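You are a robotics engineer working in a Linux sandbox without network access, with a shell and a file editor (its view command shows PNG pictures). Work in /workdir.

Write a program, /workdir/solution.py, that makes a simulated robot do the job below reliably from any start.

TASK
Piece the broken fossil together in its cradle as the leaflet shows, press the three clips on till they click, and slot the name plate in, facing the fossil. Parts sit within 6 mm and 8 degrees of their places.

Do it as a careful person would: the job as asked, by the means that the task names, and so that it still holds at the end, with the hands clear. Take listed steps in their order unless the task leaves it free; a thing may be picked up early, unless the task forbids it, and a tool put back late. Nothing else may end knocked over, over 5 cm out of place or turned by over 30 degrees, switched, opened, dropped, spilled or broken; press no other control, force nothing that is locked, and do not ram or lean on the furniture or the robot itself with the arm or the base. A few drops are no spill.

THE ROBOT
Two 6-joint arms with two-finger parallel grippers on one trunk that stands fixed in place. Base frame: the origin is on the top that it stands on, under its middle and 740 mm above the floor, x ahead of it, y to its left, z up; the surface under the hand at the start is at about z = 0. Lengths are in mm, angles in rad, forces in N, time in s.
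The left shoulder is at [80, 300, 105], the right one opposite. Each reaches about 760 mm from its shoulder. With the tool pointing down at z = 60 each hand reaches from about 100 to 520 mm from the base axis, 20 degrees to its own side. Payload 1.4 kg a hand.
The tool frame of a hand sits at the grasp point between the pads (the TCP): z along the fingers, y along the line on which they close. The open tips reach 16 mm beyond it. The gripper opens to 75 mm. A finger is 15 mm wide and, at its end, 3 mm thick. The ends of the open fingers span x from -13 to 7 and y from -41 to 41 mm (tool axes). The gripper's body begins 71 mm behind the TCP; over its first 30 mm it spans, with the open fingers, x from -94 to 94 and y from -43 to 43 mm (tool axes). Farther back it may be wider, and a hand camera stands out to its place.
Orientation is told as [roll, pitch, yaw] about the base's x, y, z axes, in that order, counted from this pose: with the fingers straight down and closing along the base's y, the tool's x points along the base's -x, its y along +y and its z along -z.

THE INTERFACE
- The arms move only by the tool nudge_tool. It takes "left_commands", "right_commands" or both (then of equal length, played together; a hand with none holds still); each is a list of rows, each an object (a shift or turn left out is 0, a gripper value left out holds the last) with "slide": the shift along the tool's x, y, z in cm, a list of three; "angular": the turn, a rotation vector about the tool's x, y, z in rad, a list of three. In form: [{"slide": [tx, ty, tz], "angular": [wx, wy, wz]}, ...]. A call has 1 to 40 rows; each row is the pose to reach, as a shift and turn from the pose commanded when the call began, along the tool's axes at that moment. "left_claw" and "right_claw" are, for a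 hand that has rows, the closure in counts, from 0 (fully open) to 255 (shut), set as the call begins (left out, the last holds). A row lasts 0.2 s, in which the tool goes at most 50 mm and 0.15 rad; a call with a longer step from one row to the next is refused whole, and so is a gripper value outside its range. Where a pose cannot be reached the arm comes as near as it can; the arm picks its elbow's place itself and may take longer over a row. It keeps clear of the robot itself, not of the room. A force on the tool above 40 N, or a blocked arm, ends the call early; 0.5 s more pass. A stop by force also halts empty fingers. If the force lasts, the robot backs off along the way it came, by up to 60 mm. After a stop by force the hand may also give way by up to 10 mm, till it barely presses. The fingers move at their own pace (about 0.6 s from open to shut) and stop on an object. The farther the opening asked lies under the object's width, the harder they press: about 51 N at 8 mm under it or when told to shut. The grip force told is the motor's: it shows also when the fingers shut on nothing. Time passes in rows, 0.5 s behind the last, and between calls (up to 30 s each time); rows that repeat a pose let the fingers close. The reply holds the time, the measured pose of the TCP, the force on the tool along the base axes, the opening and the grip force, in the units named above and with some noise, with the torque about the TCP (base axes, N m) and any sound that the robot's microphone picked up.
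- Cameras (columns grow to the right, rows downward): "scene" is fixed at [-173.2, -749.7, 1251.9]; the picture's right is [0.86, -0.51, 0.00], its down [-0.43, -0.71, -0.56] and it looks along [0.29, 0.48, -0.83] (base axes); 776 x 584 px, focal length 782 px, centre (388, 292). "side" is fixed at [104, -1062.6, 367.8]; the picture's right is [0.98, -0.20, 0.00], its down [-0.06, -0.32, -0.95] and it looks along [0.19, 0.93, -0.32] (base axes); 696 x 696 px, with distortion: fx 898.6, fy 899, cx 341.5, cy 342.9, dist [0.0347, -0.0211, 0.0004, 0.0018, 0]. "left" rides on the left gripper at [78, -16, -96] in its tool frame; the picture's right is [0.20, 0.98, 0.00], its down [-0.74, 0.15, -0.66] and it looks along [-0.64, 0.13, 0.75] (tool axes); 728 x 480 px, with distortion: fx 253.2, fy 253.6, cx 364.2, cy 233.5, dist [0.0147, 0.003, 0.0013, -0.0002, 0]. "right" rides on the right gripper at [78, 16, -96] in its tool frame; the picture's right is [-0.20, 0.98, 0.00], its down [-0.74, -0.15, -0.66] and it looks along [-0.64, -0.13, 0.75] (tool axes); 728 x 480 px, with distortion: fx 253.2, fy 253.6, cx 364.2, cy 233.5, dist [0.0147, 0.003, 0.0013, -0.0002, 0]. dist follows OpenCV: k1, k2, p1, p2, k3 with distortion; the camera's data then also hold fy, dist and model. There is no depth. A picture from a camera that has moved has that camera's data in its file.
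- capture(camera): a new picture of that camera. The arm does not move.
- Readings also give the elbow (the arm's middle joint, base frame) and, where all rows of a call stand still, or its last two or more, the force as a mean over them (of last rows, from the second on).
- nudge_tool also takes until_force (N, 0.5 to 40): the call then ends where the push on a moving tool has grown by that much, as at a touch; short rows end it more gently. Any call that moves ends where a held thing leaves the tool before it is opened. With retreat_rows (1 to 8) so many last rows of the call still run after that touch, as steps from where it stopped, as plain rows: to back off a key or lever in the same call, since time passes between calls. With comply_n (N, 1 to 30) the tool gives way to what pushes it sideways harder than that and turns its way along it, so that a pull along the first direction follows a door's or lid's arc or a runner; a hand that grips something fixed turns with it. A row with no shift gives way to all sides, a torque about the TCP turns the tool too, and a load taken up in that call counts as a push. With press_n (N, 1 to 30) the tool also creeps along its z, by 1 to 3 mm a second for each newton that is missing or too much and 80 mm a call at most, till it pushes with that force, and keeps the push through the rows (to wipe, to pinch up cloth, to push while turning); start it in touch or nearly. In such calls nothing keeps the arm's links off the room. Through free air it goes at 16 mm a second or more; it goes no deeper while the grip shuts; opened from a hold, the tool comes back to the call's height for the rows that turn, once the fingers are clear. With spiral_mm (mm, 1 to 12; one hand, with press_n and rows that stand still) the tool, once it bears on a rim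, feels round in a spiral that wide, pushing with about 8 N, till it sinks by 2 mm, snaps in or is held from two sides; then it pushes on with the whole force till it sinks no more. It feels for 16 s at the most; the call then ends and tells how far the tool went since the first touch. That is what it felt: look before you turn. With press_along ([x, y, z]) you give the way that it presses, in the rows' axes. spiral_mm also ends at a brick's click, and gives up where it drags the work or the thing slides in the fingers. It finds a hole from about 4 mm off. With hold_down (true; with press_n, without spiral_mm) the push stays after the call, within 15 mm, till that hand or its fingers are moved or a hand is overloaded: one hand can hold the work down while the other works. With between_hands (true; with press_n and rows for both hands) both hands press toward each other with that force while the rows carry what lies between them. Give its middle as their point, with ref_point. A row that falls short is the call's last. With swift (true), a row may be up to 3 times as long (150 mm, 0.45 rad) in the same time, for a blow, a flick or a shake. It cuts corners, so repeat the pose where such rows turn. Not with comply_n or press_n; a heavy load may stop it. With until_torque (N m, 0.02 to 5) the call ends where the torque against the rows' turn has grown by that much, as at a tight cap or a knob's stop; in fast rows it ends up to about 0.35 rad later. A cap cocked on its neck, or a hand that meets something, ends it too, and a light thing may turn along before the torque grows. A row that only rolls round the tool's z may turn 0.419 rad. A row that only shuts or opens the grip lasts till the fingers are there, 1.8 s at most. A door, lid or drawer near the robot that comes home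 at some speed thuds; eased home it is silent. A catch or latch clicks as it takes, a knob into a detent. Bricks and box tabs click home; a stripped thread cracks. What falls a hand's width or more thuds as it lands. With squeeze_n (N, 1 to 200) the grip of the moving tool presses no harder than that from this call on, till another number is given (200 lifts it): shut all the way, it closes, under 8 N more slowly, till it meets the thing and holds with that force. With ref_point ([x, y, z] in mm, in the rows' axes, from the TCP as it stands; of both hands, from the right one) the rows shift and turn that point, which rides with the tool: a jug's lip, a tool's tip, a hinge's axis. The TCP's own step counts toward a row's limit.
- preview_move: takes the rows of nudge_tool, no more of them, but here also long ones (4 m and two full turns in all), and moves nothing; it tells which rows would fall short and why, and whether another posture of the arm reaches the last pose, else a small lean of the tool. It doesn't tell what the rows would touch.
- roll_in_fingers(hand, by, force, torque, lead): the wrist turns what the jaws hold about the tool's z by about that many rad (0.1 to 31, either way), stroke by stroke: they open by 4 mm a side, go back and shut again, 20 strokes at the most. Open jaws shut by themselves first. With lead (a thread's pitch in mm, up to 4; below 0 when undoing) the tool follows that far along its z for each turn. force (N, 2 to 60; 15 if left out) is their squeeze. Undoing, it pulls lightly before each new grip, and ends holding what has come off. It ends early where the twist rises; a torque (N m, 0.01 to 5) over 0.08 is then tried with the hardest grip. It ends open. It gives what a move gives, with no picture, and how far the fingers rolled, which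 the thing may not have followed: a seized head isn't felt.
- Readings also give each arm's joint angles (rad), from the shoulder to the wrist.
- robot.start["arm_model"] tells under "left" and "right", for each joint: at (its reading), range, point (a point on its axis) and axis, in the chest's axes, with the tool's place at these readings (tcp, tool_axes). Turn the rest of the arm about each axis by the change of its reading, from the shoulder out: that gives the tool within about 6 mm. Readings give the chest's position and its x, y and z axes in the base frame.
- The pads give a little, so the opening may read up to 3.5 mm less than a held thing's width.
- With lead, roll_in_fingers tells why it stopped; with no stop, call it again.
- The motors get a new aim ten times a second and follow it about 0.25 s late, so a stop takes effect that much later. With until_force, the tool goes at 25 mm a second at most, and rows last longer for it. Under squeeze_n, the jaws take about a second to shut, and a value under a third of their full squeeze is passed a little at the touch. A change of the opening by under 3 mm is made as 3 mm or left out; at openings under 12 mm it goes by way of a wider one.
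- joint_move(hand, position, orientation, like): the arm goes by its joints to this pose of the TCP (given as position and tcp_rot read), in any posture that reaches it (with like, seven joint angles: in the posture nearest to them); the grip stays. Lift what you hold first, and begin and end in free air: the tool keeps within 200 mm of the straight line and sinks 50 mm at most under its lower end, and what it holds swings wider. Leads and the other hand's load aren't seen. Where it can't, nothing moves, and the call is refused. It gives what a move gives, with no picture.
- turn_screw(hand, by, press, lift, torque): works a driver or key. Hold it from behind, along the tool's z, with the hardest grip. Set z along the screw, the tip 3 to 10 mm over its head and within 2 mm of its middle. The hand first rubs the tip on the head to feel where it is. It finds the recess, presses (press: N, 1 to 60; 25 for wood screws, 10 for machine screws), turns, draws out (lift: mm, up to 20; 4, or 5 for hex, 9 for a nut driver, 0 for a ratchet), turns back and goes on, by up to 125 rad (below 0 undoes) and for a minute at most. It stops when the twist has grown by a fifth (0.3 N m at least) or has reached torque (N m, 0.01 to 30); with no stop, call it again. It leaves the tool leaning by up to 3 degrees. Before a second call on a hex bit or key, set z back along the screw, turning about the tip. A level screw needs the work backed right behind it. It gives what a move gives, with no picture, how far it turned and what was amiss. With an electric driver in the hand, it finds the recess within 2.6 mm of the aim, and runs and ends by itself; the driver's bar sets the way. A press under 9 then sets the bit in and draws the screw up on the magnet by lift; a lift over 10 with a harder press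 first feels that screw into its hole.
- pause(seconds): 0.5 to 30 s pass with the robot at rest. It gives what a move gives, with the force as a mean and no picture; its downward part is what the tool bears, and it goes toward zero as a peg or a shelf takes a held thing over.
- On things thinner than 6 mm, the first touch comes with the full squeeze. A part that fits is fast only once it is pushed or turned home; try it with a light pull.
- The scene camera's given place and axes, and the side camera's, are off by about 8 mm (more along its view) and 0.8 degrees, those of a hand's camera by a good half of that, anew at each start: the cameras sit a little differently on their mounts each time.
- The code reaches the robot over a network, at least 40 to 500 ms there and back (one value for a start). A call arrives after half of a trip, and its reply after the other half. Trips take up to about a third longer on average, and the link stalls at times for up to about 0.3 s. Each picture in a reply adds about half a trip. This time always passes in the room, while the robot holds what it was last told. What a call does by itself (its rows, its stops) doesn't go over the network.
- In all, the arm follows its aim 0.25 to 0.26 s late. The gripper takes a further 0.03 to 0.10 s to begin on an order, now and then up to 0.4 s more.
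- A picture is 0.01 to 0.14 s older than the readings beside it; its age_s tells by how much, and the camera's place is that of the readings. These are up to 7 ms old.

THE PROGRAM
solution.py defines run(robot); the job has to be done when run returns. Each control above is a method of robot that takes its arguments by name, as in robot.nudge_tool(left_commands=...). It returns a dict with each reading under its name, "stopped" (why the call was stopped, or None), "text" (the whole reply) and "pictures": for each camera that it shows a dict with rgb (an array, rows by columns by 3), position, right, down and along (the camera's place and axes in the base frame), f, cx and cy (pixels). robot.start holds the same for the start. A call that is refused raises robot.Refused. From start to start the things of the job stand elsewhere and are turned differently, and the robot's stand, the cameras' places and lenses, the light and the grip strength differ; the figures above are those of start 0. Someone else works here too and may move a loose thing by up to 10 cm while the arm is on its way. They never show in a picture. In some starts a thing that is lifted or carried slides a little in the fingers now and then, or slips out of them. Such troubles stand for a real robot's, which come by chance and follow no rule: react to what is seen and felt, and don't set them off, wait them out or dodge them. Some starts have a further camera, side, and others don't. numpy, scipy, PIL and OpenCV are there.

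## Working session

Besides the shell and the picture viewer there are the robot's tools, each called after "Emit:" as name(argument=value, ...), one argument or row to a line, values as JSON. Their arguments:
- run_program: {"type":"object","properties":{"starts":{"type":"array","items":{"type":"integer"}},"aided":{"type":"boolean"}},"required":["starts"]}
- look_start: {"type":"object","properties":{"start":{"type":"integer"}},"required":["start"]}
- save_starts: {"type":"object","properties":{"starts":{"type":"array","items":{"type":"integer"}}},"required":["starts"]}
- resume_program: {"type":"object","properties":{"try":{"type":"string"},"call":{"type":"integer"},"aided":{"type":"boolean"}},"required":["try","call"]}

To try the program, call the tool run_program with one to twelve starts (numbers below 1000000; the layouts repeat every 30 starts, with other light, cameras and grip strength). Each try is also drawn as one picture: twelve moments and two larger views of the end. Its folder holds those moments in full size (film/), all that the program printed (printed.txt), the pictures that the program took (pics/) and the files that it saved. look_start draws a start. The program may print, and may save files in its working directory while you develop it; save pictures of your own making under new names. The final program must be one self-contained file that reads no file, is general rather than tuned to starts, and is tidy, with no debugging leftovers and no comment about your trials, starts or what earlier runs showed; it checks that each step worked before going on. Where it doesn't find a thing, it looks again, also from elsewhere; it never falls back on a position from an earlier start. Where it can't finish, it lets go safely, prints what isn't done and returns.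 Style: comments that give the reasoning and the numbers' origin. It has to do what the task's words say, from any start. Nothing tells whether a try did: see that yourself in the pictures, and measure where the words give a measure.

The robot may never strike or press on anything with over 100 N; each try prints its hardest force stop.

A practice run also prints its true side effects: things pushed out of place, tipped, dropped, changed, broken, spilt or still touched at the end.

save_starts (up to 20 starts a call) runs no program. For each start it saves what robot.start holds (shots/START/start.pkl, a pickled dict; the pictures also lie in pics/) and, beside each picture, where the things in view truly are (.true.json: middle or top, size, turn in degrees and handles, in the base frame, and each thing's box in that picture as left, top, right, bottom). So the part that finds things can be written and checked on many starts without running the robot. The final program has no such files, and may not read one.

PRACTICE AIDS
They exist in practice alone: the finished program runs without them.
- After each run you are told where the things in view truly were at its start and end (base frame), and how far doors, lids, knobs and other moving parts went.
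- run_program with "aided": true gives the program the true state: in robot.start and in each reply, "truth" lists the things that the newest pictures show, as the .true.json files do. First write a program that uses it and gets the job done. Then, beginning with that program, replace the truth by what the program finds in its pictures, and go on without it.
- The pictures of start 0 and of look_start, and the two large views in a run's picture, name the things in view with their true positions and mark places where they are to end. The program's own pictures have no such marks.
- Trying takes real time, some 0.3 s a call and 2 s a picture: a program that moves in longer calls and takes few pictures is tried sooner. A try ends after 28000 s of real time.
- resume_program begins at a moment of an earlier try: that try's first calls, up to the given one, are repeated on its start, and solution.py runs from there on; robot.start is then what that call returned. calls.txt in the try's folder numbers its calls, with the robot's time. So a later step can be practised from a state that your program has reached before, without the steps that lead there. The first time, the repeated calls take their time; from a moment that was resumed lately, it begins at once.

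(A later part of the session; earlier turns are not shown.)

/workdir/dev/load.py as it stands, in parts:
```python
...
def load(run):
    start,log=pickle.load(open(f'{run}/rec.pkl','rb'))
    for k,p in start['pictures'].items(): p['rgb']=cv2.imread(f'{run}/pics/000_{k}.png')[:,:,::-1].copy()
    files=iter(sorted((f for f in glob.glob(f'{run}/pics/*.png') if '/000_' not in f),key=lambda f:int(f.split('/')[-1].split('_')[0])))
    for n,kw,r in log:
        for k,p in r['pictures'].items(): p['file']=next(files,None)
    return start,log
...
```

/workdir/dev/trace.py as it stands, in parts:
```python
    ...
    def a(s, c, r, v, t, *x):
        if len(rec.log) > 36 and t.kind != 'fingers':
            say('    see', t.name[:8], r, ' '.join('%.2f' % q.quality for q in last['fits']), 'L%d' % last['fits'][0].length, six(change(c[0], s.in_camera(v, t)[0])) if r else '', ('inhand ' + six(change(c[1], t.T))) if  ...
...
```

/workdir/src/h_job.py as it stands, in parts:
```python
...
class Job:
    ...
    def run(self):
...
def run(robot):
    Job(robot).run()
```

Emit:
run_program(
  starts=[48,50,51,52,53,55],
  aided=true,
)

```text
start 48: the program ran to its end; ended at 1224 s after 536 calls; force stops 0; side effects: none; picture: runs/019_start48/film.png
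truly, at the start (base frame, mm): fossil cradle middle [313.0, -67.0, 18.0], turned -174.0 degrees; fossil piece middle [309.0, 120.0, 20.0], turned -81.0 degrees; fossil piece middle [513.0, -558.0, 11.0], turned 23.0 degrees; fossil piece middle [395.0, 220.0, 20.0], turned -58.0 degrees; fossil piece middle [242.0, 149.0, 20.0], turned 147.0 degrees; fossil piece middle [381.0, -380.0, 20.0], turned -69.0 degrees; fossil piece middle [221.0, 213.0, 20.0], turned -36.0 degrees; fossil piece middle [390.0, 118.0, 20.0], turned -87.0 degrees; fossil piece middle [299.0, -384.0, 20.0], turned -63.0 degrees; fossil piece middle [314.0, 224.0, 20.0], turned -107.0 degrees; name plate middle [400.0, -486.0, 32.0], turned -87.0 degrees; bridge clip middle [198.0, -441.0, 15.0], turned 179.0 degrees; bridge clip middle [216.0, -385.0, 15.0], turned -7.0 degrees; bridge clip middle [339.0, -554.0, 21.0], turned -39.0 degrees; clip board middle [303.0, -441.0, 9.0], turned -87.0 degrees; shard board middle [311.0, 173.0, 6.0], turned -93.0 degrees
truly, at the end (base frame, mm): fossil cradle middle [313.0, -67.0, 18.0], turned -174.0 degrees; fossil piece middle [430.0, -47.0, 37.0], turned -174.0 degrees; fossil piece middle [402.0, -49.0, 37.0], turned -174.0 degrees; fossil piece middle [372.0, -53.0, 37.0], turned -174.0 degrees; fossil piece middle [338.0, -56.0, 37.0], turned -174.0 degrees; fossil piece middle [312.0, -58.0, 37.0], turned -174.0 degrees; fossil piece middle [279.0, -63.0, 37.0], turned -174.0 degrees; fossil piece middle [247.0, -66.0, 37.0], turned -174.0 degrees; fossil piece middle [219.0, -69.0, 37.0], turned -174.0 degrees; fossil piece middle [189.0, -72.0, 37.0], turned -174.0 degrees; name plate middle [319.0, -122.0, 49.0], turned -174.0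 degrees; bridge clip middle [404.0, -49.0, 42.0], turned 6.0 degrees; bridge clip middle [219.0, -69.0, 42.0], turned 6.0 degrees; bridge clip middle [312.0, -59.0, 42.0], turned 6.0 degrees; clip board middle [303.0, -441.0, 9.0], turned -87.0 degrees; shard board middle [311.0, 173.0, 6.0], turned -93.0 degrees
42 Trying again: the piece 1 from the wide end slipped out.
143 SABOTAGE piece 4 from the wide end f 0.79 [  5. -85.  75.]
145 Trying again: the piece 4 from the wide end slipped out.
210 SABOTAGE piece 5 from the wide end f 0.77 [-27.  77.  74.]
212 Trying again: the piece 5 from the wide end slipped out.
368 Trying again: no room for the fingers at the clip 1.
372 Trying again: the clip 1 is not under the fingers.
375 Trying again: the clip 1 is not where it was.
397 SABOTAGE clip 1 f 0.93 [ 89. -14.  76.]
399 Trying again: the clip 1 slipped out.
425 Trying again: the clip 2 is not where it was.
427 Trying again: the clip 2 is not where it was.
429 Trying again: the clip 2 is not where it was.
502 SABOTAGE name plate f 0.84 [-23. 117.  74.]
504 Trying again: the name plate slipped out.
536 The fossil is mounted.

start 50: the program ran to its end; ended at 357 s after 146 calls; force stops 0; side effects: none; picture: runs/019_start50/film.png
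truly, at the start (base frame, mm): fossil cradle middle [294.0, -103.0, 18.0], turned -154.0 degrees; fossil piece middle [317.0, 119.0, 20.0], turned 83.0 degrees; fossil piece middle [233.0, -382.0, 20.0], turned 32.0 degrees; fossil piece middle [433.0, 193.0, 20.0], turned 9.0 degrees; fossil piece middle [243.0, 125.0, 20.0], turned -10.0 degrees; fossil piece middle [411.0, -378.0, 20.0], turned -72.0 degrees; fossil piece middle [278.0, 209.0, 20.0], turned -100.0 degrees; fossil piece middle [410.0, 109.0, 20.0], turned -84.0 degrees; fossil piece middle [292.0, -373.0, 20.0], turned 10.0 degrees; fossil piece middle [358.0, 201.0, 20.0], turned 150.0 degrees; name plate middle [425.0, -485.0, 32.0], turned -90.0 degrees; bridge clip middle [204.0, -511.0, 21.0], turned 85.0 degrees; bridge clip middle [288.0, -462.0, 15.0], turned 173.0 degrees; bridge clip middle [357.0, -473.0, 15.0], turned 88.0 degrees; clip board middle [330.0, -435.0, 9.0], turned -90.0 degrees; shard board middle [328.0, 159.0, 6.0], turned -90.0 degrees
truly, at the end (base frame, mm): fossil cradle middle [294.0, -103.0, 18.0], turned -154.0 degrees; fossil piece middle [317.0, 119.0, 20.0], turned 83.0 degrees; fossil piece middle [233.0, -382.0, 20.0], turned 32.0 degrees; fossil piece middle [433.0, 193.0, 20.0], turned 9.0 degrees; fossil piece middle [243.0, 125.0, 20.0], turned -10.0 degrees; fossil piece middle [411.0, -378.0, 20.0], turned -72.0 degrees; fossil piece middle [278.0, 209.0, 20.0], turned -100.0 degrees; fossil piece middle [410.0, 109.0, 20.0], turned -84.0 degrees; fossil piece middle [292.0, -373.0, 20.0], turned 10.0 degrees; fossil piece middle [141.0, 16.0, 15.0], turned 169.0 degrees; name plate middle [425.0, -485.0, 32.0], turned -90.0 degrees; bridge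 clip middle [204.0, -511.0, 21.0], turned 85.0 degrees; bridge clip middle [288.0, -462.0, 15.0], turned 173.0 degrees; bridge clip middle [357.0, -473.0, 15.0], turned 88.0 degrees; clip board middle [330.0, -435.0, 9.0], turned -90.0 degrees; shard board middle [328.0, 159.0, 6.0], turned -90.0 degrees
45 SABOTAGE piece 1 from the wide end f 0.70 [  6. -54.  74.]
47 Trying again: the piece 1 from the wide end slipped out.
57 Trying again: the piece 1 from the wide end is not where it was.
95 Trying again: no room for the fingers at the piece 1 from the wide end.
98 Trying again: no room for the fingers at the piece 1 from the wide end.
98 Trying again: no grip fits the piece 1 from the wide end as it was seen.
105 Trying again: no grip fits the piece 1 from the wide end as it was seen.
145 Stopping: no arm can bring the piece 1 from the wide end to its place.
146 Not done: piece 1 from the wide end, piece 2 from the wide end, piece 3 from the wide end, piece 4 from the wide end, piece 5 from the wide end, piece 6 from the wide end, piece 7 from the wide end, piece 8 from the wide end, piece 9 from the wide end, clip 1, clip 2, clip 3, name plate

start 51: the program ran to its end; ended at 2502 s after 1519 calls; force stops 0; side effects: none; picture: runs/019_start51/film.png
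truly, at the start (base frame, mm): fossil cradle middle [291.0, -224.0, 18.0], turned -177.0 degrees; fossil piece middle [325.0, 115.0, 20.0], turned -85.0 degrees; fossil piece middle [261.0, -376.0, 20.0], turned -110.0 degrees; fossil piece middle [400.0, 223.0, 20.0], turned 173.0 degrees; fossil piece middle [243.0, 125.0, 20.0], turned -105.0 degrees; fossil piece middle [435.0, -353.0, 21.0], turned -105.0 degrees; fossil piece middle [244.0, 241.0, 20.0], turned -53.0 degrees; fossil piece middle [404.0, 81.0, 20.0], turned 18.0 degrees; fossil piece middle [316.0, -361.0, 20.0], turned -90.0 degrees; fossil piece middle [337.0, 218.0, 20.0], turned -111.0 degrees; name plate middle [438.0, -482.0, 32.0], turned -90.0 degrees; bridge clip middle [264.0, -464.0, 15.0], turned 124.0 degrees; bridge clip middle [339.0, -537.0, 21.0], turned -24.0 degrees; bridge clip middle [405.0, -481.0, 15.0], turned 155.0 degrees; shard board middle [331.0, 167.0, 6.0], turned -97.0 degrees; clip board middle [343.0, -432.0, 9.0], turned -90.0 degrees
truly, at the end (base frame, mm): fossil cradle middle [291.0, -224.0, 18.0], turned -177.0 degrees; fossil piece middle [412.0, -211.0, 37.0], turned -177.0 degrees; fossil piece middle [385.0, -212.0, 37.0], turned -177.0 degrees; fossil piece middle [351.0, -214.0, 37.0], turned -177.0 degrees; fossil piece middle [317.0, -215.0, 37.0], turned -177.0 degrees; fossil piece middle [291.0, -215.0, 37.0], turned -177.0 degrees; fossil piece middle [257.0, -218.0, 37.0], turned -177.0 degrees; fossil piece middle [225.0, -219.0, 37.0], turned -177.0 degrees; fossil piece middle [198.0, -222.0, 37.0], turned -177.0 degrees; fossil piece middle [167.0, -223.0, 37.0], turned -177.0 degrees; name plate middle [438.0, -482.0, 32.0],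 turned -90.0 degrees; bridge clip middle [291.0, -216.0, 42.0], turned 3.0 degrees; bridge clip middle [359.0, -391.0, 25.0], turned 83.0 degrees; bridge clip middle [198.0, -221.0, 42.0], turned 3.0 degrees; clip board middle [343.0, -432.0, 9.0], turned -90.0 degrees; shard board middle [331.0, 167.0, 6.0], turned -97.0 degrees
 the wide end is not where it was.
530 Trying again: the clip 3 is not where it was.
539 SABOTAGE clip 3 f 0.59 [-55. 113.  85.]
541 Trying again: the clip 3 slipped out.
550 Trying again: the clip 3 slipped out.
559 Trying again: the fingers do not close on the clip 3's width.
562 Trying again: the clip 3 is not where it was.
571 Trying again: the fingers do not close on the clip 3's width.
608 Trying again: the clip 3 is not where it was.
785 Trying again: the clip 3 does not go in.
953 Trying again: the clip 3 does not go in.
1121 Trying again: the clip 3 does not go in.
1137 Trying again: the fingers do not close on the clip 3's width.
1145 Trying again: the fingers do not close on the clip 3's width.
1187 Trying again: the fingers do not close on the clip 3's width.
1192 Trying again: the clip 3 is not under the fingers.
1200 Trying again: the fingers do not close on the clip 3's width.
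1203 Trying again: the clip 3 is not where it was.
1212 Trying again: the fingers do not close on the clip 3's width.
1217 Trying again: the clip 3 is not under the fingers.
1259 Trying again: the fingers do not close on the clip 3's width.
1267 Trying again: the fingers do not close on the clip 3's width.
1275 Trying again: the fingers do not close on the clip 3's width.
1283 Trying again: the fingers do not close on the clip 3's width.
1291 Trying again: the fingers do not close on the clip 3's width.
1299 Trying again: the fingers do not close on the clip 3's width.
1341 Trying again: the fingers do not close on the clip 3's width.
1349 Trying again: the fingers do not close on the clip 3's width.
1357 Trying again: the fingers do not close on the clip 3's width.
1365 Trying again: the fingers do not close on the clip 3's width.
1373 Trying again: the fingers do not close on the clip 3's width.
1381 Trying again: the fingers do not close on the clip 3's width.
1423 Trying again: the fingers do not close on the clip 3's width.
1431 Trying again: the fingers do not close on the clip 3's width.
1439 Trying again: the fingers do not close on the clip 3's width.
1447 Trying again: the fingers do not close on the clip 3's width.
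1455 Trying again: the fingers do not close on the clip 3's width.
1465 Trying again: the fingers do not close on the clip 3's width.
1509 Trying again: the fingers do not close on the clip 3's width.
1517 Trying again: the fingers do not close on the clip 3's width.
1517 Stopping: the clip 3 could not be put in.
1519 Not done: clip 3, name plate

start 52: the program ran to its end; ended at 1262 s after 603 calls; force stops 0; side effects: none; picture: runs/019_start52/film.png
truly, at the start (base frame, mm): fossil cradle middle [315.0, 30.0, 18.0], turned 179.0 degrees; fossil piece middle [411.0, 379.0, 11.0], turned 33.0 degrees; fossil piece middle [233.0, -280.0, 20.0], turned -102.0 degrees; fossil piece middle [263.0, 289.0, 20.0], turned 128.0 degrees; fossil piece middle [318.0, 171.0, 20.0], turned 120.0 degrees; fossil piece middle [361.0, -280.0, 20.0], turned -126.0 degrees; fossil piece middle [208.0, 377.0, 11.0], turned -1.0 degrees; fossil piece middle [441.0, 209.0, 20.0], turned 74.0 degrees; fossil piece middle [296.0, -286.0, 20.0], turned -3.0 degrees; fossil piece middle [420.0, 285.0, 20.0], turned 27.0 degrees; name plate middle [423.0, -360.0, 32.0], turned -82.0 degrees; bridge clip middle [347.0, -369.0, 15.0], turned 172.0 degrees; bridge clip middle [300.0, -379.0, 15.0], turned -5.0 degrees; bridge clip middle [458.0, -362.0, 21.0], turned 172.0 degrees; shard board middle [346.0, 230.0, 6.0], turned -90.0 degrees; clip board middle [322.0, -324.0, 9.0], turned -82.0 degrees
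truly, at the end (base frame, mm): fossil cradle middle [315.0, 30.0, 18.0], turned 179.0 degrees; fossil piece middle [434.0, 37.0, 37.0], turned 179.0 degrees; fossil piece middle [407.0, 37.0, 37.0], turned 179.0 degrees; fossil piece middle [376.0, 38.0, 37.0], turned 179.0 degrees; fossil piece middle [341.0, 37.0, 37.0], turned 179.0 degrees; fossil piece middle [314.0, 39.0, 37.0], turned 179.0 degrees; fossil piece middle [281.0, 38.0, 37.0], turned 179.0 degrees; fossil piece middle [249.0, 39.0, 37.0], turned 179.0 degrees; fossil piece middle [222.0, 39.0, 37.0], turned 179.0 degrees; fossil piece middle [191.0, 40.0, 37.0], turned 179.0 degrees; name plate middle [315.0, -25.0, 49.0], turned 179.0 degrees; bridge clip middle [315.0, 38.0, 42.0], turned -1.0 degrees; bridge clip middle [408.0, 36.0, 42.0], turned -1.0 degrees; bridge clip middle [222.0, 39.0, 42.0], turned 179.0 degrees; clip board middle [323.0, -324.0, 9.0], turned -82.0 degrees; shard board middle [346.0, 230.0, 6.0], turned -90.0 degrees
65 Trying again: the piece 2 from the wide end is not under the fingers.
68 Trying again: the piece 2 from the wide end is not where it was.
152 SABOTAGE piece 4 from the wide end f 0.79 [ 10. -66.  76.]
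154 Trying again: the piece 4 from the wide end slipped out.
167 Trying again: the fingers do not close on the piece 4 from the wide end's width.
171 Trying again: the piece 4 from the wide end is not where it was.
180 Trying again: the piece 4 from the wide end is not where it was.
186 Trying again: no grip fits the piece 4 from the wide end as it was seen.
194 Trying again: the piece 4 from the wide end is not where it was.
287 SABOTAGE piece 5 from the wide end f 0.55 [-54. 137.  83.]
289 Trying again: the piece 5 from the wide end slipped out.
456 SABOTAGE clip 1 f 0.59 [-70. 120.  74.]
458 Trying again: the clip 1 slipped out.
566 SABOTAGE name plate f 0.70 [-52. 158.  78.]
568 Trying again: the name plate slipped out.
603 The fossil is mounted.

start 53: the program ran to its end; ended at 1064 s after 536 calls; force stops 0; side effects: none; picture: runs/019_start53/film.png
truly, at the start (base frame, mm): fossil cradle middle [279.0, -108.0, 18.0], turned 29.0 degrees; fossil piece middle [296.0, 146.0, 20.0], turned -169.0 degrees; fossil piece middle [243.0, -400.0, 20.0], turned 133.0 degrees; fossil piece middle [395.0, 228.0, 20.0], turned 50.0 degrees; fossil piece middle [227.0, 128.0, 20.0], turned 61.0 degrees; fossil piece middle [429.0, -361.0, 20.0], turned 71.0 degrees; fossil piece middle [218.0, 205.0, 20.0], turned -125.0 degrees; fossil piece middle [404.0, 136.0, 20.0], turned -168.0 degrees; fossil piece middle [371.0, -467.0, 20.0], turned 100.0 degrees; fossil piece middle [300.0, 211.0, 20.0], turned -101.0 degrees; name plate middle [425.0, -485.0, 32.0], turned -90.0 degrees; bridge clip middle [182.0, -420.0, 6.0], turned 0.0 degrees; bridge clip middle [293.0, -481.0, 25.0], turned 180.0 degrees; bridge clip middle [169.0,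 -588.0, 6.0], turned 49.0 degrees; clip board middle [330.0, -435.0, 9.0], turned -90.0 degrees; shard board middle [303.0, 160.0, 6.0], turned -87.0 degrees
truly, at the end (base frame, mm): fossil cradle middle [279.0, -108.0, 18.0], turned 29.0 degrees; fossil piece middle [178.0, -173.0, 37.0], turned 28.0 degrees; fossil piece middle [203.0, -160.0, 37.0], turned 29.0 degrees; fossil piece middle [229.0, -145.0, 37.0], turned 29.0 degrees; fossil piece middle [259.0, -127.0, 37.0], turned 29.0 degrees; fossil piece middle [283.0, -116.0, 37.0], turned 29.0 degrees; fossil piece middle [313.0, -98.0, 37.0], turned 30.0 degrees; fossil piece middle [341.0, -84.0, 37.0], turned 29.0 degrees; fossil piece middle [364.0, -69.0, 37.0], turned 29.0 degrees; fossil piece middle [391.0, -55.0, 37.0], turned 29.0 degrees; name plate middle [252.0, -60.0, 49.0], turned 29.0 degrees; bridge clip middle [202.0, -160.0, 42.0], turned -151.0 degrees; bridge clip middle [283.0, -115.0, 42.0], turned -151.0 degrees; bridge clip middle [364.0, -70.0, 42.0], turned -151.0 degrees; clip board middle [330.0, -435.0, 9.0], turned -90.0 degrees; shard board middle [303.0, 160.0, 6.0], turned -87.0 degrees
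37 Trying again: the piece 1 from the wide end is not where it was.
47 SABOTAGE piece 1 from the wide end f 0.56 [186. 148.  73.]
49 Trying again: the piece 1 from the wide end slipped out.
204 SABOTAGE piece 5 from the wide end f 0.88 [  8. -39.  70.]
206 Trying again: the piece 5 from the wide end slipped out.
386 SABOTAGE clip 1 f 0.89 [88. -6. 89.]
388 Trying again: the clip 1 slipped out.
479 SABOTAGE name plate f 0.51 [  62. -156.   80.]
481 Trying again: the name plate slipped out.
536 The fossil is mounted.

start 55: the program ran to its end; ended at 1706 s after 1015 calls; force stops 1, the hardest at 46 N; side effects: none; picture: runs/019_start55/film.png
truly, at the start (base frame, mm): fossil cradle middle [314.0, -63.0, 18.0], turned -173.0 degrees; fossil piece middle [323.0, 114.0, 20.0], turned -72.0 degrees; fossil piece middle [233.0, -410.0, 20.0], turned 175.0 degrees; fossil piece middle [392.0, 226.0, 20.0], turned -49.0 degrees; fossil piece middle [215.0, 138.0, 20.0], turned 99.0 degrees; fossil piece middle [419.0, -398.0, 20.0], turned -73.0 degrees; fossil piece middle [230.0, 207.0, 20.0], turned -122.0 degrees; fossil piece middle [417.0, 139.0, 20.0], turned 128.0 degrees; fossil piece middle [305.0, -466.0, 20.0], turned 93.0 degrees; fossil piece middle [324.0, 229.0, 20.0], turned 163.0 degrees; name plate middle [430.0, -505.0, 32.0], turned -91.0 degrees; bridge clip middle [202.0, -458.0, 21.0], turned -84.0 degrees; bridge clip middle [306.0, -534.0, 15.0], turned 90.0 degrees; bridge clip middle [313.0, -341.0, 21.0], turned 2.0 degrees; clip board middle [336.0, -453.0, 9.0], turned -91.0 degrees; shard board middle [317.0, 167.0, 6.0], turned -84.0 degrees
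truly, at the end (base frame, mm): fossil cradle middle [314.0, -63.0, 18.0], turned -173.0 degrees; fossil piece middle [431.0, -41.0, 37.0], turned -173.0 degrees; fossil piece middle [402.0, -43.0, 37.0], turned -173.0 degrees; fossil piece middle [372.0, -47.0, 37.0], turned -173.0 degrees; fossil piece middle [338.0, -52.0, 37.0], turned -173.0 degrees; fossil piece middle [313.0, -54.0, 37.0], turned -173.0 degrees; fossil piece middle [279.0, -59.0, 37.0], turned -173.0 degrees; fossil piece middle [247.0, -62.0, 37.0], turned -173.0 degrees; fossil piece middle [221.0, -67.0, 37.0], turned -173.0 degrees; fossil piece middle [190.0, -69.0, 37.0], turned -173.0 degrees; name plate middle [321.0, -117.0, 49.0], turned -173.0 degrees; bridge clip middle [221.0, -66.0, 42.0], turned 7.0 degrees; bridge clip middle [313.0, -55.0, 42.0], turned 7.0 degrees; bridge clip middle [405.0, -43.0, 42.0], turned -173.0 degrees; clip board middle [336.0, -453.0, 9.0], turned -91.0 degrees; shard board middle [317.0, 167.0, 6.0], turned -84.0 degrees
97 Trying again: the piece 3 from the wide end is not under the fingers.
100 Trying again: the piece 3 from the wide end is not where it was.
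112 SABOTAGE piece 3 from the wide end f 0.79 [ 27. -48.  74.]
114 Trying again: the piece 3 from the wide end slipped out.
180 SABOTAGE piece 5 from the wide end f 0.75 [-38.  87.  73.]
182 Trying again: the piece 5 from the wide end slipped out.
403 SABOTAGE clip 2 f 0.77 [  4. -15.  95.]
405 Trying again: the clip 2 slipped out.
415 Trying again: the clip 2 is not where it was.
424 Trying again: the clip 2 is not where it was.
432 Trying again: the fingers do not close on the clip 2's width.
463 Trying again: the clip 3 is not where it was.
596 Trying again: stopped in row 4 (right hand): the force on the tool passed its limit at 46 N (the readings are from after the stop); the commanded pose is now the measured one.
767 Trying again: the clip 3 does not go in.
937 Trying again: the clip 3 does not go in.
981 SABOTAGE name plate f 0.72 [-46. 166.  76.]
983 Trying again: the name plate slipped out.
1015 The fossil is mounted.
```

```bash
cd /workdir && cat > tq <<'EOF'
#!/bin/bash
# tq RUN FROM TO [extra pattern]: the main events only
awk -v a=${2:-0} -v b=${3:-99999} '$1>=a && $1<=b' runs/$1/trace.txt | grep -E "PRINT|FOUND|STEP|INSTALL|FIND|grasp${4:+|$4}" | sed -E "s/ from the wide end//; s/Trying again: //; s/'//g; s/daring/d/; s/ +/ /g" | cut -c1-${W:-120}
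EOF
chmod +x tq; ./tq 019_start50 45 146 "see piece 1"; echo; ./tq 019_start51 524 625 "see clip 3"
```

```text
 45 PRINT SABOTAGE piece 1 f 0.70 [ 6. -54. 74.]
 47 PRINT the piece 1 slipped out.
 47 FIND piece 1
 54 see piece 1 True 0.72 L233 [-0.7 -1.1 -0.3][0.4 -5.1 0.4] 
 54 see piece 1 True 0.66 L172 [0.1 0.2 -0.1][-1.2 0.8 -1.3] 
 54 see piece 1 None 0.00 L0 
 54 FOUND [160 -22 35] up [0.23 -0.97 -0.06] x [0.00 0.97 0.23]
 54 STEP (down, left, 11.5, [-0.94 0.34 0.00], [16.2 -5.5 10.4], [152 6 11], tilt 33, d, 0)
 57 see piece 1 False 0.13 L323 
 57 PRINT the piece 1 is not where it was.
 57 FIND piece 1
 65 see piece 1 True 0.93 L252 [5.7 -3.9 -1.1][1.4 1.7 3.5] 
 65 see piece 1 True 0.87 L213 [-0.5 -0.9 -0.0][0.7 1.0 0.4] 
 65 see piece 1 True 0.81 L360 [-2.2 2.1 0.7][0.1 1.3 2.3] 
 65 FOUND [154 -2 6] up [-0.04 -0.06 -1.00] x [1.00 -0.01 -0.04]
 65 STEP (down, left, 24.0, [-0.30 0.00 0.96], [5.8 0.0 -6.1], [155 9 31], tilt 109, d, 0)
 67 see piece 1 True 0.84 L207 [-0.8 -1.0 -0.2][1.1 0.0 1.2] 
 70 see piece 1 True 0.93 0.94 L282 [0.1 2.2 0.1][-1.2 1.0 -1.6] 
 72 grasp off [-0.1 -0.0 0.1][0.4 -0.6 -0.7] width 47.2 of 47.1
 74 see piece 1 True 0.81 0.81 L278 [-1.1 1.7 -0.3][0.6 -0.7 -0.5] inhand [-1.1 1.7 -0.3][0.6 -0.7 -0.5]
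 74 STEP (down, left, 22.0, [-0.32 -0.02 0.95], [5.8 0.8 -6.1], [155 9 31], tilt 107, d, 0)
 77 see piece 1 True 0.79 0.78 L280 [0.2 0.3 -0.1][-0.1 -0.0 -0.1] inhand [0.2 0.3 -0.1][-0.1 -0.0 -0.1]
 80 see piece 1 True 0.74 0.70 L266 [-0.1 -0.0 0.1][0.0 0.0 -0.1] inhand [-0.1 -0.0 0.1][0.0 0.0 -0.1]
 84 FIND piece 1
 92 see piece 1 True 0.69 L259 [0.1 -0.2 -0.3][-0.0 0.1 -0.0] 
 92 see piece 1 True 0.68 L263 [0.0 -0.4 0.1][-0.2 -0.7 0.8] 
 92 see piece 1 True 0.57 L202 [-0.1 0.0 0.2][0.8 -0.6 1.1] 
 92 FOUND [137 22 14] up [0.99 -0.04 -0.11] x [-0.06 -0.10 0.99]
 92 STEP (down, right, 14.8, [-0.96 0.00 0.30], [15.3 0.0 3.3], [140 22 17], tilt 67, d, 0)
 95 see piece 1 True 0.68 L298 [0.5 -0.1 0.7][0.0 -0.4 -0.2] 
 95 PRINT no room for the fingers at the piece 1.
 95 STEP (down, left, 22.0, [-0.61 0.00 0.80], [10.8 0.0 -5.6], [138 28 26], tilt 100, d, 0)
 98 see piece 1 True 0.96 L315 [-1.4 2.1 2.5][-0.0 -0.8 1.4] 
 98 PRINT no room for the fingers at the piece 1.
 98 STEP None
 98 PRINT no grip fits the piece 1 as it was seen.
 98 FIND piece 1
105 see piece 1 True 0.64 L269 [0.5 -5.9 1.7][0.8 0.6 -2.6] 
105 see piece 1 True 0.61 L219 [-0.2 0.1 0.2][0.6 -0.9 0.9] 
105 see piece 1 True 0.49 L232 [-0.2 0.2 0.1][0.1 -0.1 0.7] 
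105 FOUND [138 21 13] up [0.99 -0.09 -0.06] x [-0.10 -0.04 0.99]
105 STEP None
105 PRINT no grip fits the piece 1 as it was seen.
139 FIND piece 1
145 see piece 1 True 0.63 L269 [0.5 -5.8 1.0][0.7 -0.2 -3.0] 
145 see piece 1 True 0.63 L216 [-0.2 0.1 0.3][0.7 -0.1 1.2] 
145 see piece 1 True 0.48 L233 [-0.2 0.2 0.5][0.2 -0.2 0.8] 
145 FOUND [138 20 14] up [0.99 -0.10 -0.06] x [-0.11 -0.04 0.99]
145 STEP None
145 PRINT Stopping: no arm can bring the piece 1 to its place.
146 PRINT Not done: piece 1, piece 2 from the wide end, piece 3 from the wide end, piece 4 from the wide end, piece 5 fr

527 ==== INSTALL clip 3 t=1014
527 STEP (home, right, 0.8, [0.00 0.00 -1.00], [0.0 0.0 40.2], [381 -204 26], tilt 0, d, 0)
530 see clip 3 False 0.62 L452 
530 PRINT the clip 3 is not where it was.
530 STEP (home, right, 0.8, [0.00 0.00 -1.00], [0.0 0.0 40.2], [381 -204 26], tilt 0, d, 0)
532 see clip 3 True 0.80 L332 [-1.6 0.6 -0.8][-0.7 0.7 -1.3] 
534 see clip 3 True 0.80 0.85 L492 [0.2 -3.6 0.2][2.5 0.9 -0.2] 
536 grasp off [0.0 -0.1 0.1][-0.2 -0.5 0.0] width 9.9 of 10.1
538 see clip 3 True 0.81 0.81 L389 [-6.1 1.2 -0.3][0.0 -2.2 1.3] inhand [-6.1 1.2 -0.3][-0.0 -2.2 1.3]
538 STEP (home, right, 0.4, [0.02 0.11 -0.99], [-0.8 -1.7 39.7], [381 -204 26], tilt 0, d, 0)
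539 PRINT SABOTAGE clip 3 f 0.59 [-55. 113. 85.]
541 PRINT the clip 3 slipped out.
541 FIND clip 3
543 FOUND [357 -329 15] up [-1.00 -0.05 0.07] x [-0.08 -0.04 -1.00]
543 STEP (pass, right, 2.4, [1.00 0.00 0.00], [-12.7 19.0 27.8], [246 -10 118], tilt 45, d, 0)
545 see clip 3 True 0.84 L547 [-0.0 0.7 0.2][-0.7 -0.2 0.0] 
547 see clip 3 True 0.83 0.80 L626 [-0.1 0.1 0.3][0.2 -0.2 0.1] 
549 grasp off [0.0 -0.0 -0.1][-0.4 -1.0 -0.1] width 8.1 of 8.0
550 PRINT the clip 3 slipped out.
550 FIND clip 3
552 FOUND [360 -351 25] up [0.00 -0.00 1.00] x [-0.39 -0.92 0.00]
552 STEP (home, right, 1.1, [0.00 0.25 -0.97], [0.0 -4.0 41.3], [381 -204 26], tilt 0, d, 0)
554 see clip 3 True 0.59 L423 [-0.8 -1.7 0.0][0.5 0.7 -0.6] 
556 see clip 3 True 0.29 0.52 L479 [-2.6 -6.2 0.3][1.4 -0.7 1.2] 
559 PRINT the fingers do not close on the clip 3s width.
559 STEP (home, right, 2.2, [0.00 0.48 -0.88], [0.0 -7.7 41.3], [381 -204 26], tilt 0, d, 0)
562 see clip 3 False 0.45 L521 
562 PRINT the clip 3 is not where it was.
562 FIND clip 3
564 FOUND [355 -351 25] up [0.00 0.00 1.00] x [-0.39 -0.92 0.00]
564 STEP (home, right, 1.9, [0.00 -0.25 -0.97], [0.0 4.0 41.3], [381 -204 26], tilt 0, d, 0)
566 see clip 3 True 0.74 L428 [0.2 -2.2 -0.0][0.3 0.5 -0.3] 
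568 see clip 3 True 0.40 0.71 L481 [0.0 -0.9 -0.1][0.1 0.6 -1.3] 
571 PRINT the fingers do not close on the clip 3s width.
606 see clip 3 True 0.48 L224 [-0.2 -0.5 -0.8][-0.3 -2.3 1.3] 
606 see clip 3 True 0.50 L388 [-0.1 -0.3 -0.2][-2.8 -2.2 0.9] 
606 see clip 3 None 0.45 L139 
606 STEP (pass, right, 2.9, [1.00 0.00 0.00], [-12.7 38.0 6.0], [250 -11 118], tilt 45, d, 0)
608 see clip 3 False 0.37 L412 
608 PRINT the clip 3 is not where it was.
608 STEP (home, right, 3.1, [0.00 0.25 -0.97], [0.0 -4.0 41.3], [386 -196 26], tilt 0, d, 0)
610 see clip 3 True 0.63 L424 [-3.9 -5.1 -2.2][8.5 -2.4 -4.7] 
612 see clip 3 True 0.48 0.67 L407 [0.6 -4.4 -0.5][2.3 -2.3 -3.5] 
614 grasp off [0.1 -0.1 -0.0][-0.7 -0.2 -0.8] width 9.6 of 10.1
616 see clip 3 True 0.41 0.42 L329 [1.3 -0.1 -0.0][0.1 0.9 0.0] inhand [1.3 -0.1 -0.0][0.1 0.9 0.1]
616 STEP (home, right, 0.4, [-0.00 0.23 -0.97], [-0.0 -3.3 42.2], [388 -193 26], tilt 0, d, 0)
619 see clip 3 True 0.44 0.45 L338 [0.3 -0.2 0.1][0.1 0.2 -0.1] inhand [0.3 -0.2 0.1][0.1 0.2 -0.0]
```

```bash
cd /workdir && python - <<'EOF'
import sys,cv2,numpy as np
from dev.load import load
def pics(run,calls):
    st,log=load('runs/'+run);out=[]
    for c in calls:
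        n,kw,r=log[c-1]
        f=list(r['pictures'].values())[0]['file'];im=cv2.imread(f)[20:300,170:560].copy()
        cv2.putText(im,'%s %d'%(run[-2:],c),(4,14),0,.5,(255,255,255),2);out.append(im)
        t=[x for x in r.get('truth',[]) if 'bridge' in x['name']]
        if run[-2:]!='50': print(run,c,[(np.round(x['centre']).tolist(),x['yaw'],x.get('tilt')) for x in t][:3])
    return out
ims=pics('019_start50',[95,98])+pics('019_start51',[552,554,556,612,619,1273])
cv2.imwrite('v/a.png',np.vstack([np.hstack(ims[i:i+4]) for i in (0,4)]))
EOF
./tq 019_start55 455 600 "see clip 3|press|hop" | awk '!/hop/ || n++<4' | head -50; ./tq 019_start55 935 960 "see clip 3" | head -14
```

```text
019_start51 552 [([290.0, -216.0, 42.0], 3.0, 0), ([356.0, -359.0, 25.0], 66.0, 180), ([198.0, -221.0, 42.0], 3.0, 0)]
019_start51 554 [([290.0, -216.0, 42.0], 3.0, 0), ([356.0, -359.0, 25.0], 66.0, 180), ([198.0, -221.0, 42.0], 3.0, 0)]
019_start51 556 [([290.0, -216.0, 42.0], 3.0, 0), ([356.0, -359.0, 25.0], 66.0, 180), ([198.0, -221.0, 42.0], 3.0, 0)]
019_start51 612 [([290.0, -216.0, 42.0], 3.0, 0), ([356.0, -359.0, 25.0], 66.0, 180), ([198.0, -221.0, 42.0], 3.0, 0)]
019_start51 619 [([290.0, -216.0, 42.0], 3.0, 0), ([384.0, -212.0, 115.0], 3.0, 178), ([198.0, -221.0, 42.0], 3.0, 0)]
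456 press [-0.0 -0.0 -10.0] miss [-0.1 2.7 1.3] [-0.2 0.5 -0.0] F [1.4 -1.6 11.6] spare 0.40
460 ==== INSTALL clip 3 t=847
460 STEP (home, right, 0.9, [0.00 0.00 -1.00], [0.0 0.0 40.2], [402 -49 26], tilt 0, d, 0)
463 see clip 3 False 0.67 L409 
463 PRINT the clip 3 is not where it was.
463 STEP (home, right, 0.9, [0.00 0.00 -1.00], [0.0 0.0 40.2], [402 -49 26], tilt 0, d, 0)
465 see clip 3 True 0.87 L274 [-0.0 0.7 -0.7][-0.6 2.1 -2.0] 
467 see clip 3 True 0.83 0.60 L303 [-3.1 1.7 -0.2][-1.2 -1.5 2.0] 
469 grasp off [0.2 0.2 0.0][-0.2 -0.5 0.2] width 10.1 of 10.1
471 see clip 3 True 0.84 0.84 L378 [-5.1 0.7 -0.2][0.4 -2.4 1.0] inhand [-5.1 0.7 -0.2][0.4 -2.4 1.0]
471 STEP (home, right, 0.4, [0.01 0.09 -1.00], [-0.9 -1.2 39.2], [402 -49 26], tilt 0, d, 0)
474 see clip 3 True 0.75 0.75 L366 [0.1 -0.3 -0.1][0.2 -0.4 0.3] inhand [0.1 -0.3 -0.1][0.2 -0.4 0.3]
479 hop [0.0 -0.3 0.1][1.1 0.7 1.8] F [0.4 0.1 0.8]
481 press [-0.0 -0.0 -10.0] miss [0.2 0.7 -0.1] [0.1 -0.3 -0.1] F [-0.1 0.0 8.8] spare 0.32
482 press [-0.0 -0.0 -18.0] miss [-0.4 1.5 -1.7] [-0.3 -0.2 -0.1] F [-1.6 -1.6 15.4] spare 0.33
483 press [-0.0 -0.0 -26.0] miss [-1.3 1.4 -3.9] [-0.9 -0.3 -0.1] F [-0.1 -0.7 23.3] spare 0.34
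484 press [-0.0 -0.0 -33.0] miss [-2.5 1.4 -9.2] [-1.6 -0.1 -0.1] F [0.3 -0.7 28.4] spare 0.35
486 hop [0.0 -0.0 0.0][-0.3 0.5 1.4] F [0.9 1.9 2.3]
488 press [-0.0 -0.0 -10.0] miss [-1.6 0.8 -0.0] [-0.3 -0.3 0.0] F [1.0 -0.3 10.1] spare 0.32
489 press [-0.0 -0.0 -18.0] miss [-1.8 1.2 -1.3] [-0.8 -0.3 0.2] F [-1.5 -1.4 16.4] spare 0.33
490 press [-0.0 -0.0 -26.0] miss [-2.4 0.8 -3.3] [-1.1 -0.3 0.2] F [-0.4 -1.0 24.0] spare 0.34
491 press [-0.0 -0.0 -33.0] miss [-3.6 0.7 -9.0] [-2.0 -0.0 0.2] F [-0.2 -0.7 28.5] spare 0.35
493 hop [0.3 -0.1 -0.2][0.4 1.3 1.7] F [1.0 0.4 2.0]
495 press [-0.0 -0.0 -10.0] miss [-0.6 2.3 -0.1] [-0.2 -0.5 0.2] F [0.7 -0.2 10.4] spare 0.32
496 press [-0.0 -0.0 -18.0] miss [-0.9 1.9 -1.6] [-0.5 -0.6 0.1] F [1.0 -1.0 16.1] spare 0.33
497 press [-0.0 -0.0 -26.0] miss [-1.1 2.4 -2.7] [-0.8 -0.5 0.2] F [-1.3 -1.4 23.4] spare 0.34
498 press [-0.0 -0.0 -33.0] miss [-2.8 1.4 -8.4] [-1.6 -0.3 0.4] F [1.6 0.0 29.7] spare 0.35
500 hop [0.1 -0.1 -0.0][-0.8 -1.6 1.6] F [1.1 1.7 1.2]
502 press [-0.0 -0.0 -10.0] miss [-1.9 -0.9 -0.2] [-0.8 -0.6 0.2] F [-2.8 -2.8 8.0] spare 0.32
503 press [-0.0 -0.0 -18.0] miss [-2.8 -0.2 -1.1] [-0.9 -0.7 0.2] F [1.6 0.2 17.4] spare 0.33
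504 press [-0.0 -0.0 -26.0] miss [-3.0 0.5 -2.6] [-1.3 -0.6 0.2] F [-1.6 -1.9 23.8] spare 0.34
505 press [-0.0 -0.0 -33.0] miss [-4.5 -0.5 -8.8] [-2.3 -0.2 0.4] F [0.2 -1.4 29.4] spare 0.35
509 press [-0.0 -0.0 -10.0] miss [0.6 2.1 0.2] [0.0 -0.5 0.0] F [0.7 1.7 11.9] spare 0.32
510 press [-0.0 -0.0 -18.0] miss [0.6 1.9 -1.3] [-0.2 -0.5 0.2] F [-1.2 -1.8 15.0] spare 0.33
511 press [-0.0 -0.0 -26.0] miss [-0.7 1.6 -3.8] [-0.7 -0.5 0.1] F [0.0 -0.4 23.6] spare 0.34
512 press [-0.0 -0.0 -33.0] miss [-1.8 1.4 -9.1] [-1.3 -0.3 0.1] F [-1.4 -1.5 27.3] spare 0.35
516 press [-0.0 -0.0 -10.0] miss [-1.5 0.2 -0.2] [-0.5 -0.5 0.3] F [0.1 -0.8 10.9] spare 0.32
517 press [-0.0 -0.0 -18.0] miss [-1.8 0.4 -1.4] [-1.0 -0.5 0.4] F [-0.6 -0.6 16.0] spare 0.34
518 press [-0.0 -0.0 -26.0] miss [-3.4 -0.1 -3.8] [-1.4 -0.4 0.4] F [0.1 0.4 24.1] spare 0.35
519 press [-0.0 -0.0 -33.0] miss [-3.9 -0.1 -9.0] [-1.9 -0.2 0.5] F [1.1 -0.7 29.0] spare 0.35
523 press [-0.0 -0.0 -10.0] miss [-1.9 -0.2 -0.1] [-0.6 -0.4 0.0] F [-1.3 -1.0 9.9] spare 0.33
524 press [-0.0 -0.0 -18.0] miss [-1.9 -0.7 -1.1] [-0.8 -0.5 0.1] F [0.7 1.0 18.1] spare 0.34
525 press [-0.0 -0.0 -26.0] miss [-3.1 0.4 -2.7] [-1.1 -0.5 0.0] F [-0.5 -1.2 24.3] spare 0.35
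526 press [-0.0 -0.0 -33.0] miss [-4.6 0.0 -8.9] [-2.1 -0.1 0.1] F [-0.5 -0.9 27.6] spare 0.36
530 press [-0.0 -0.0 -10.0] miss [0.1 2.9 -1.5] [-0.4 -0.7 0.1] F [0.7 1.1 9.1] spare 0.33
531 press [-0.0 -0.0 -18.0] miss [-0.4 4.0 -2.7] [-0.6 -0.8 -0.0] F [2.1 2.1 17.0] spare 0.34
532 press [-0.0 -0.0 -26.0] miss [-2.0 3.3 -5.4] [-1.1 -0.8 0.1] F [0.9 1.3 23.5] spare 0.35
533 press [-0.0 -0.0 -33.0] miss [-2.8 3.8 -10.1] [-2.0 -1.1 0.2] F [1.2 0.3 29.1] spare 0.35
537 press [-0.0 -0.0 -10.0] miss [-3.6 0.5 0.1] [-0.7 -0.4 0.3] F [0.0 -0.5 9.4] spare 0.33
538 press [-0.0 -0.0 -18.0] miss [-3.7 0.8 -1.3] [-1.1 -0.4 0.3] F [-0.9 0.0 16.3] spare 0.34
937 PRINT the clip 3 does not go in.
937 STEP (down, right, 0.2, [0.00 0.08 -1.00], [-0.7 -0.6 38.6], [306 110 10], tilt 1, d, 0)
940 see clip 3 True 0.63 0.67 L386 [-0.8 0.1 -0.0][-0.0 -0.3 0.8] inhand [-0.8 0.1 -0.0][-0.0 -0.3 0.8]
944 see clip 3 True 0.71 0.73 L386 [0.1 0.1 0.0][-0.1 -0.4 0.9] inhand [0.1 0.1 0.0][-0.1 -0.4 0.9]
948 STEP (home, right, 1.7, [0.00 0.00 -1.00], [0.0 0.0 40.2], [402 -49 26], tilt 0, d, 0)
950 see clip 3 True 0.89 L416 [-1.0 0.2 3.0][-0.9 -2.2 -0.3] 
953 see clip 3 True 0.86 0.87 L477 [0.2 -0.4 0.0][0.1 0.1 -0.2] 
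955 grasp off [-0.0 0.0 0.1][-0.3 -0.5 -0.5] width 9.9 of 10.1
957 see clip 3 True 0.83 0.86 L349 [-0.2 -1.8 0.2][0.9 -0.0 -0.1] inhand [-0.2 -1.8 0.2][0.9 -0.0 -0.1]
957 STEP (home, right, 0.4, [-0.03 0.00 -1.00], [0.4 -0.4 42.3], [402 -49 26], tilt 0, d, 0)
960 see clip 3 True 0.75 0.75 L328 [0.2 0.1 -0.1][0.0 0.1 -0.1] inhand [0.2 0.1 -0.1][0.0 0.1 -0.1]Traceback (most recent call last):
  File "<stdin>", line 12, in <module>
  File "<stdin>", line 7, in pics
IndexError: list index out of range
```

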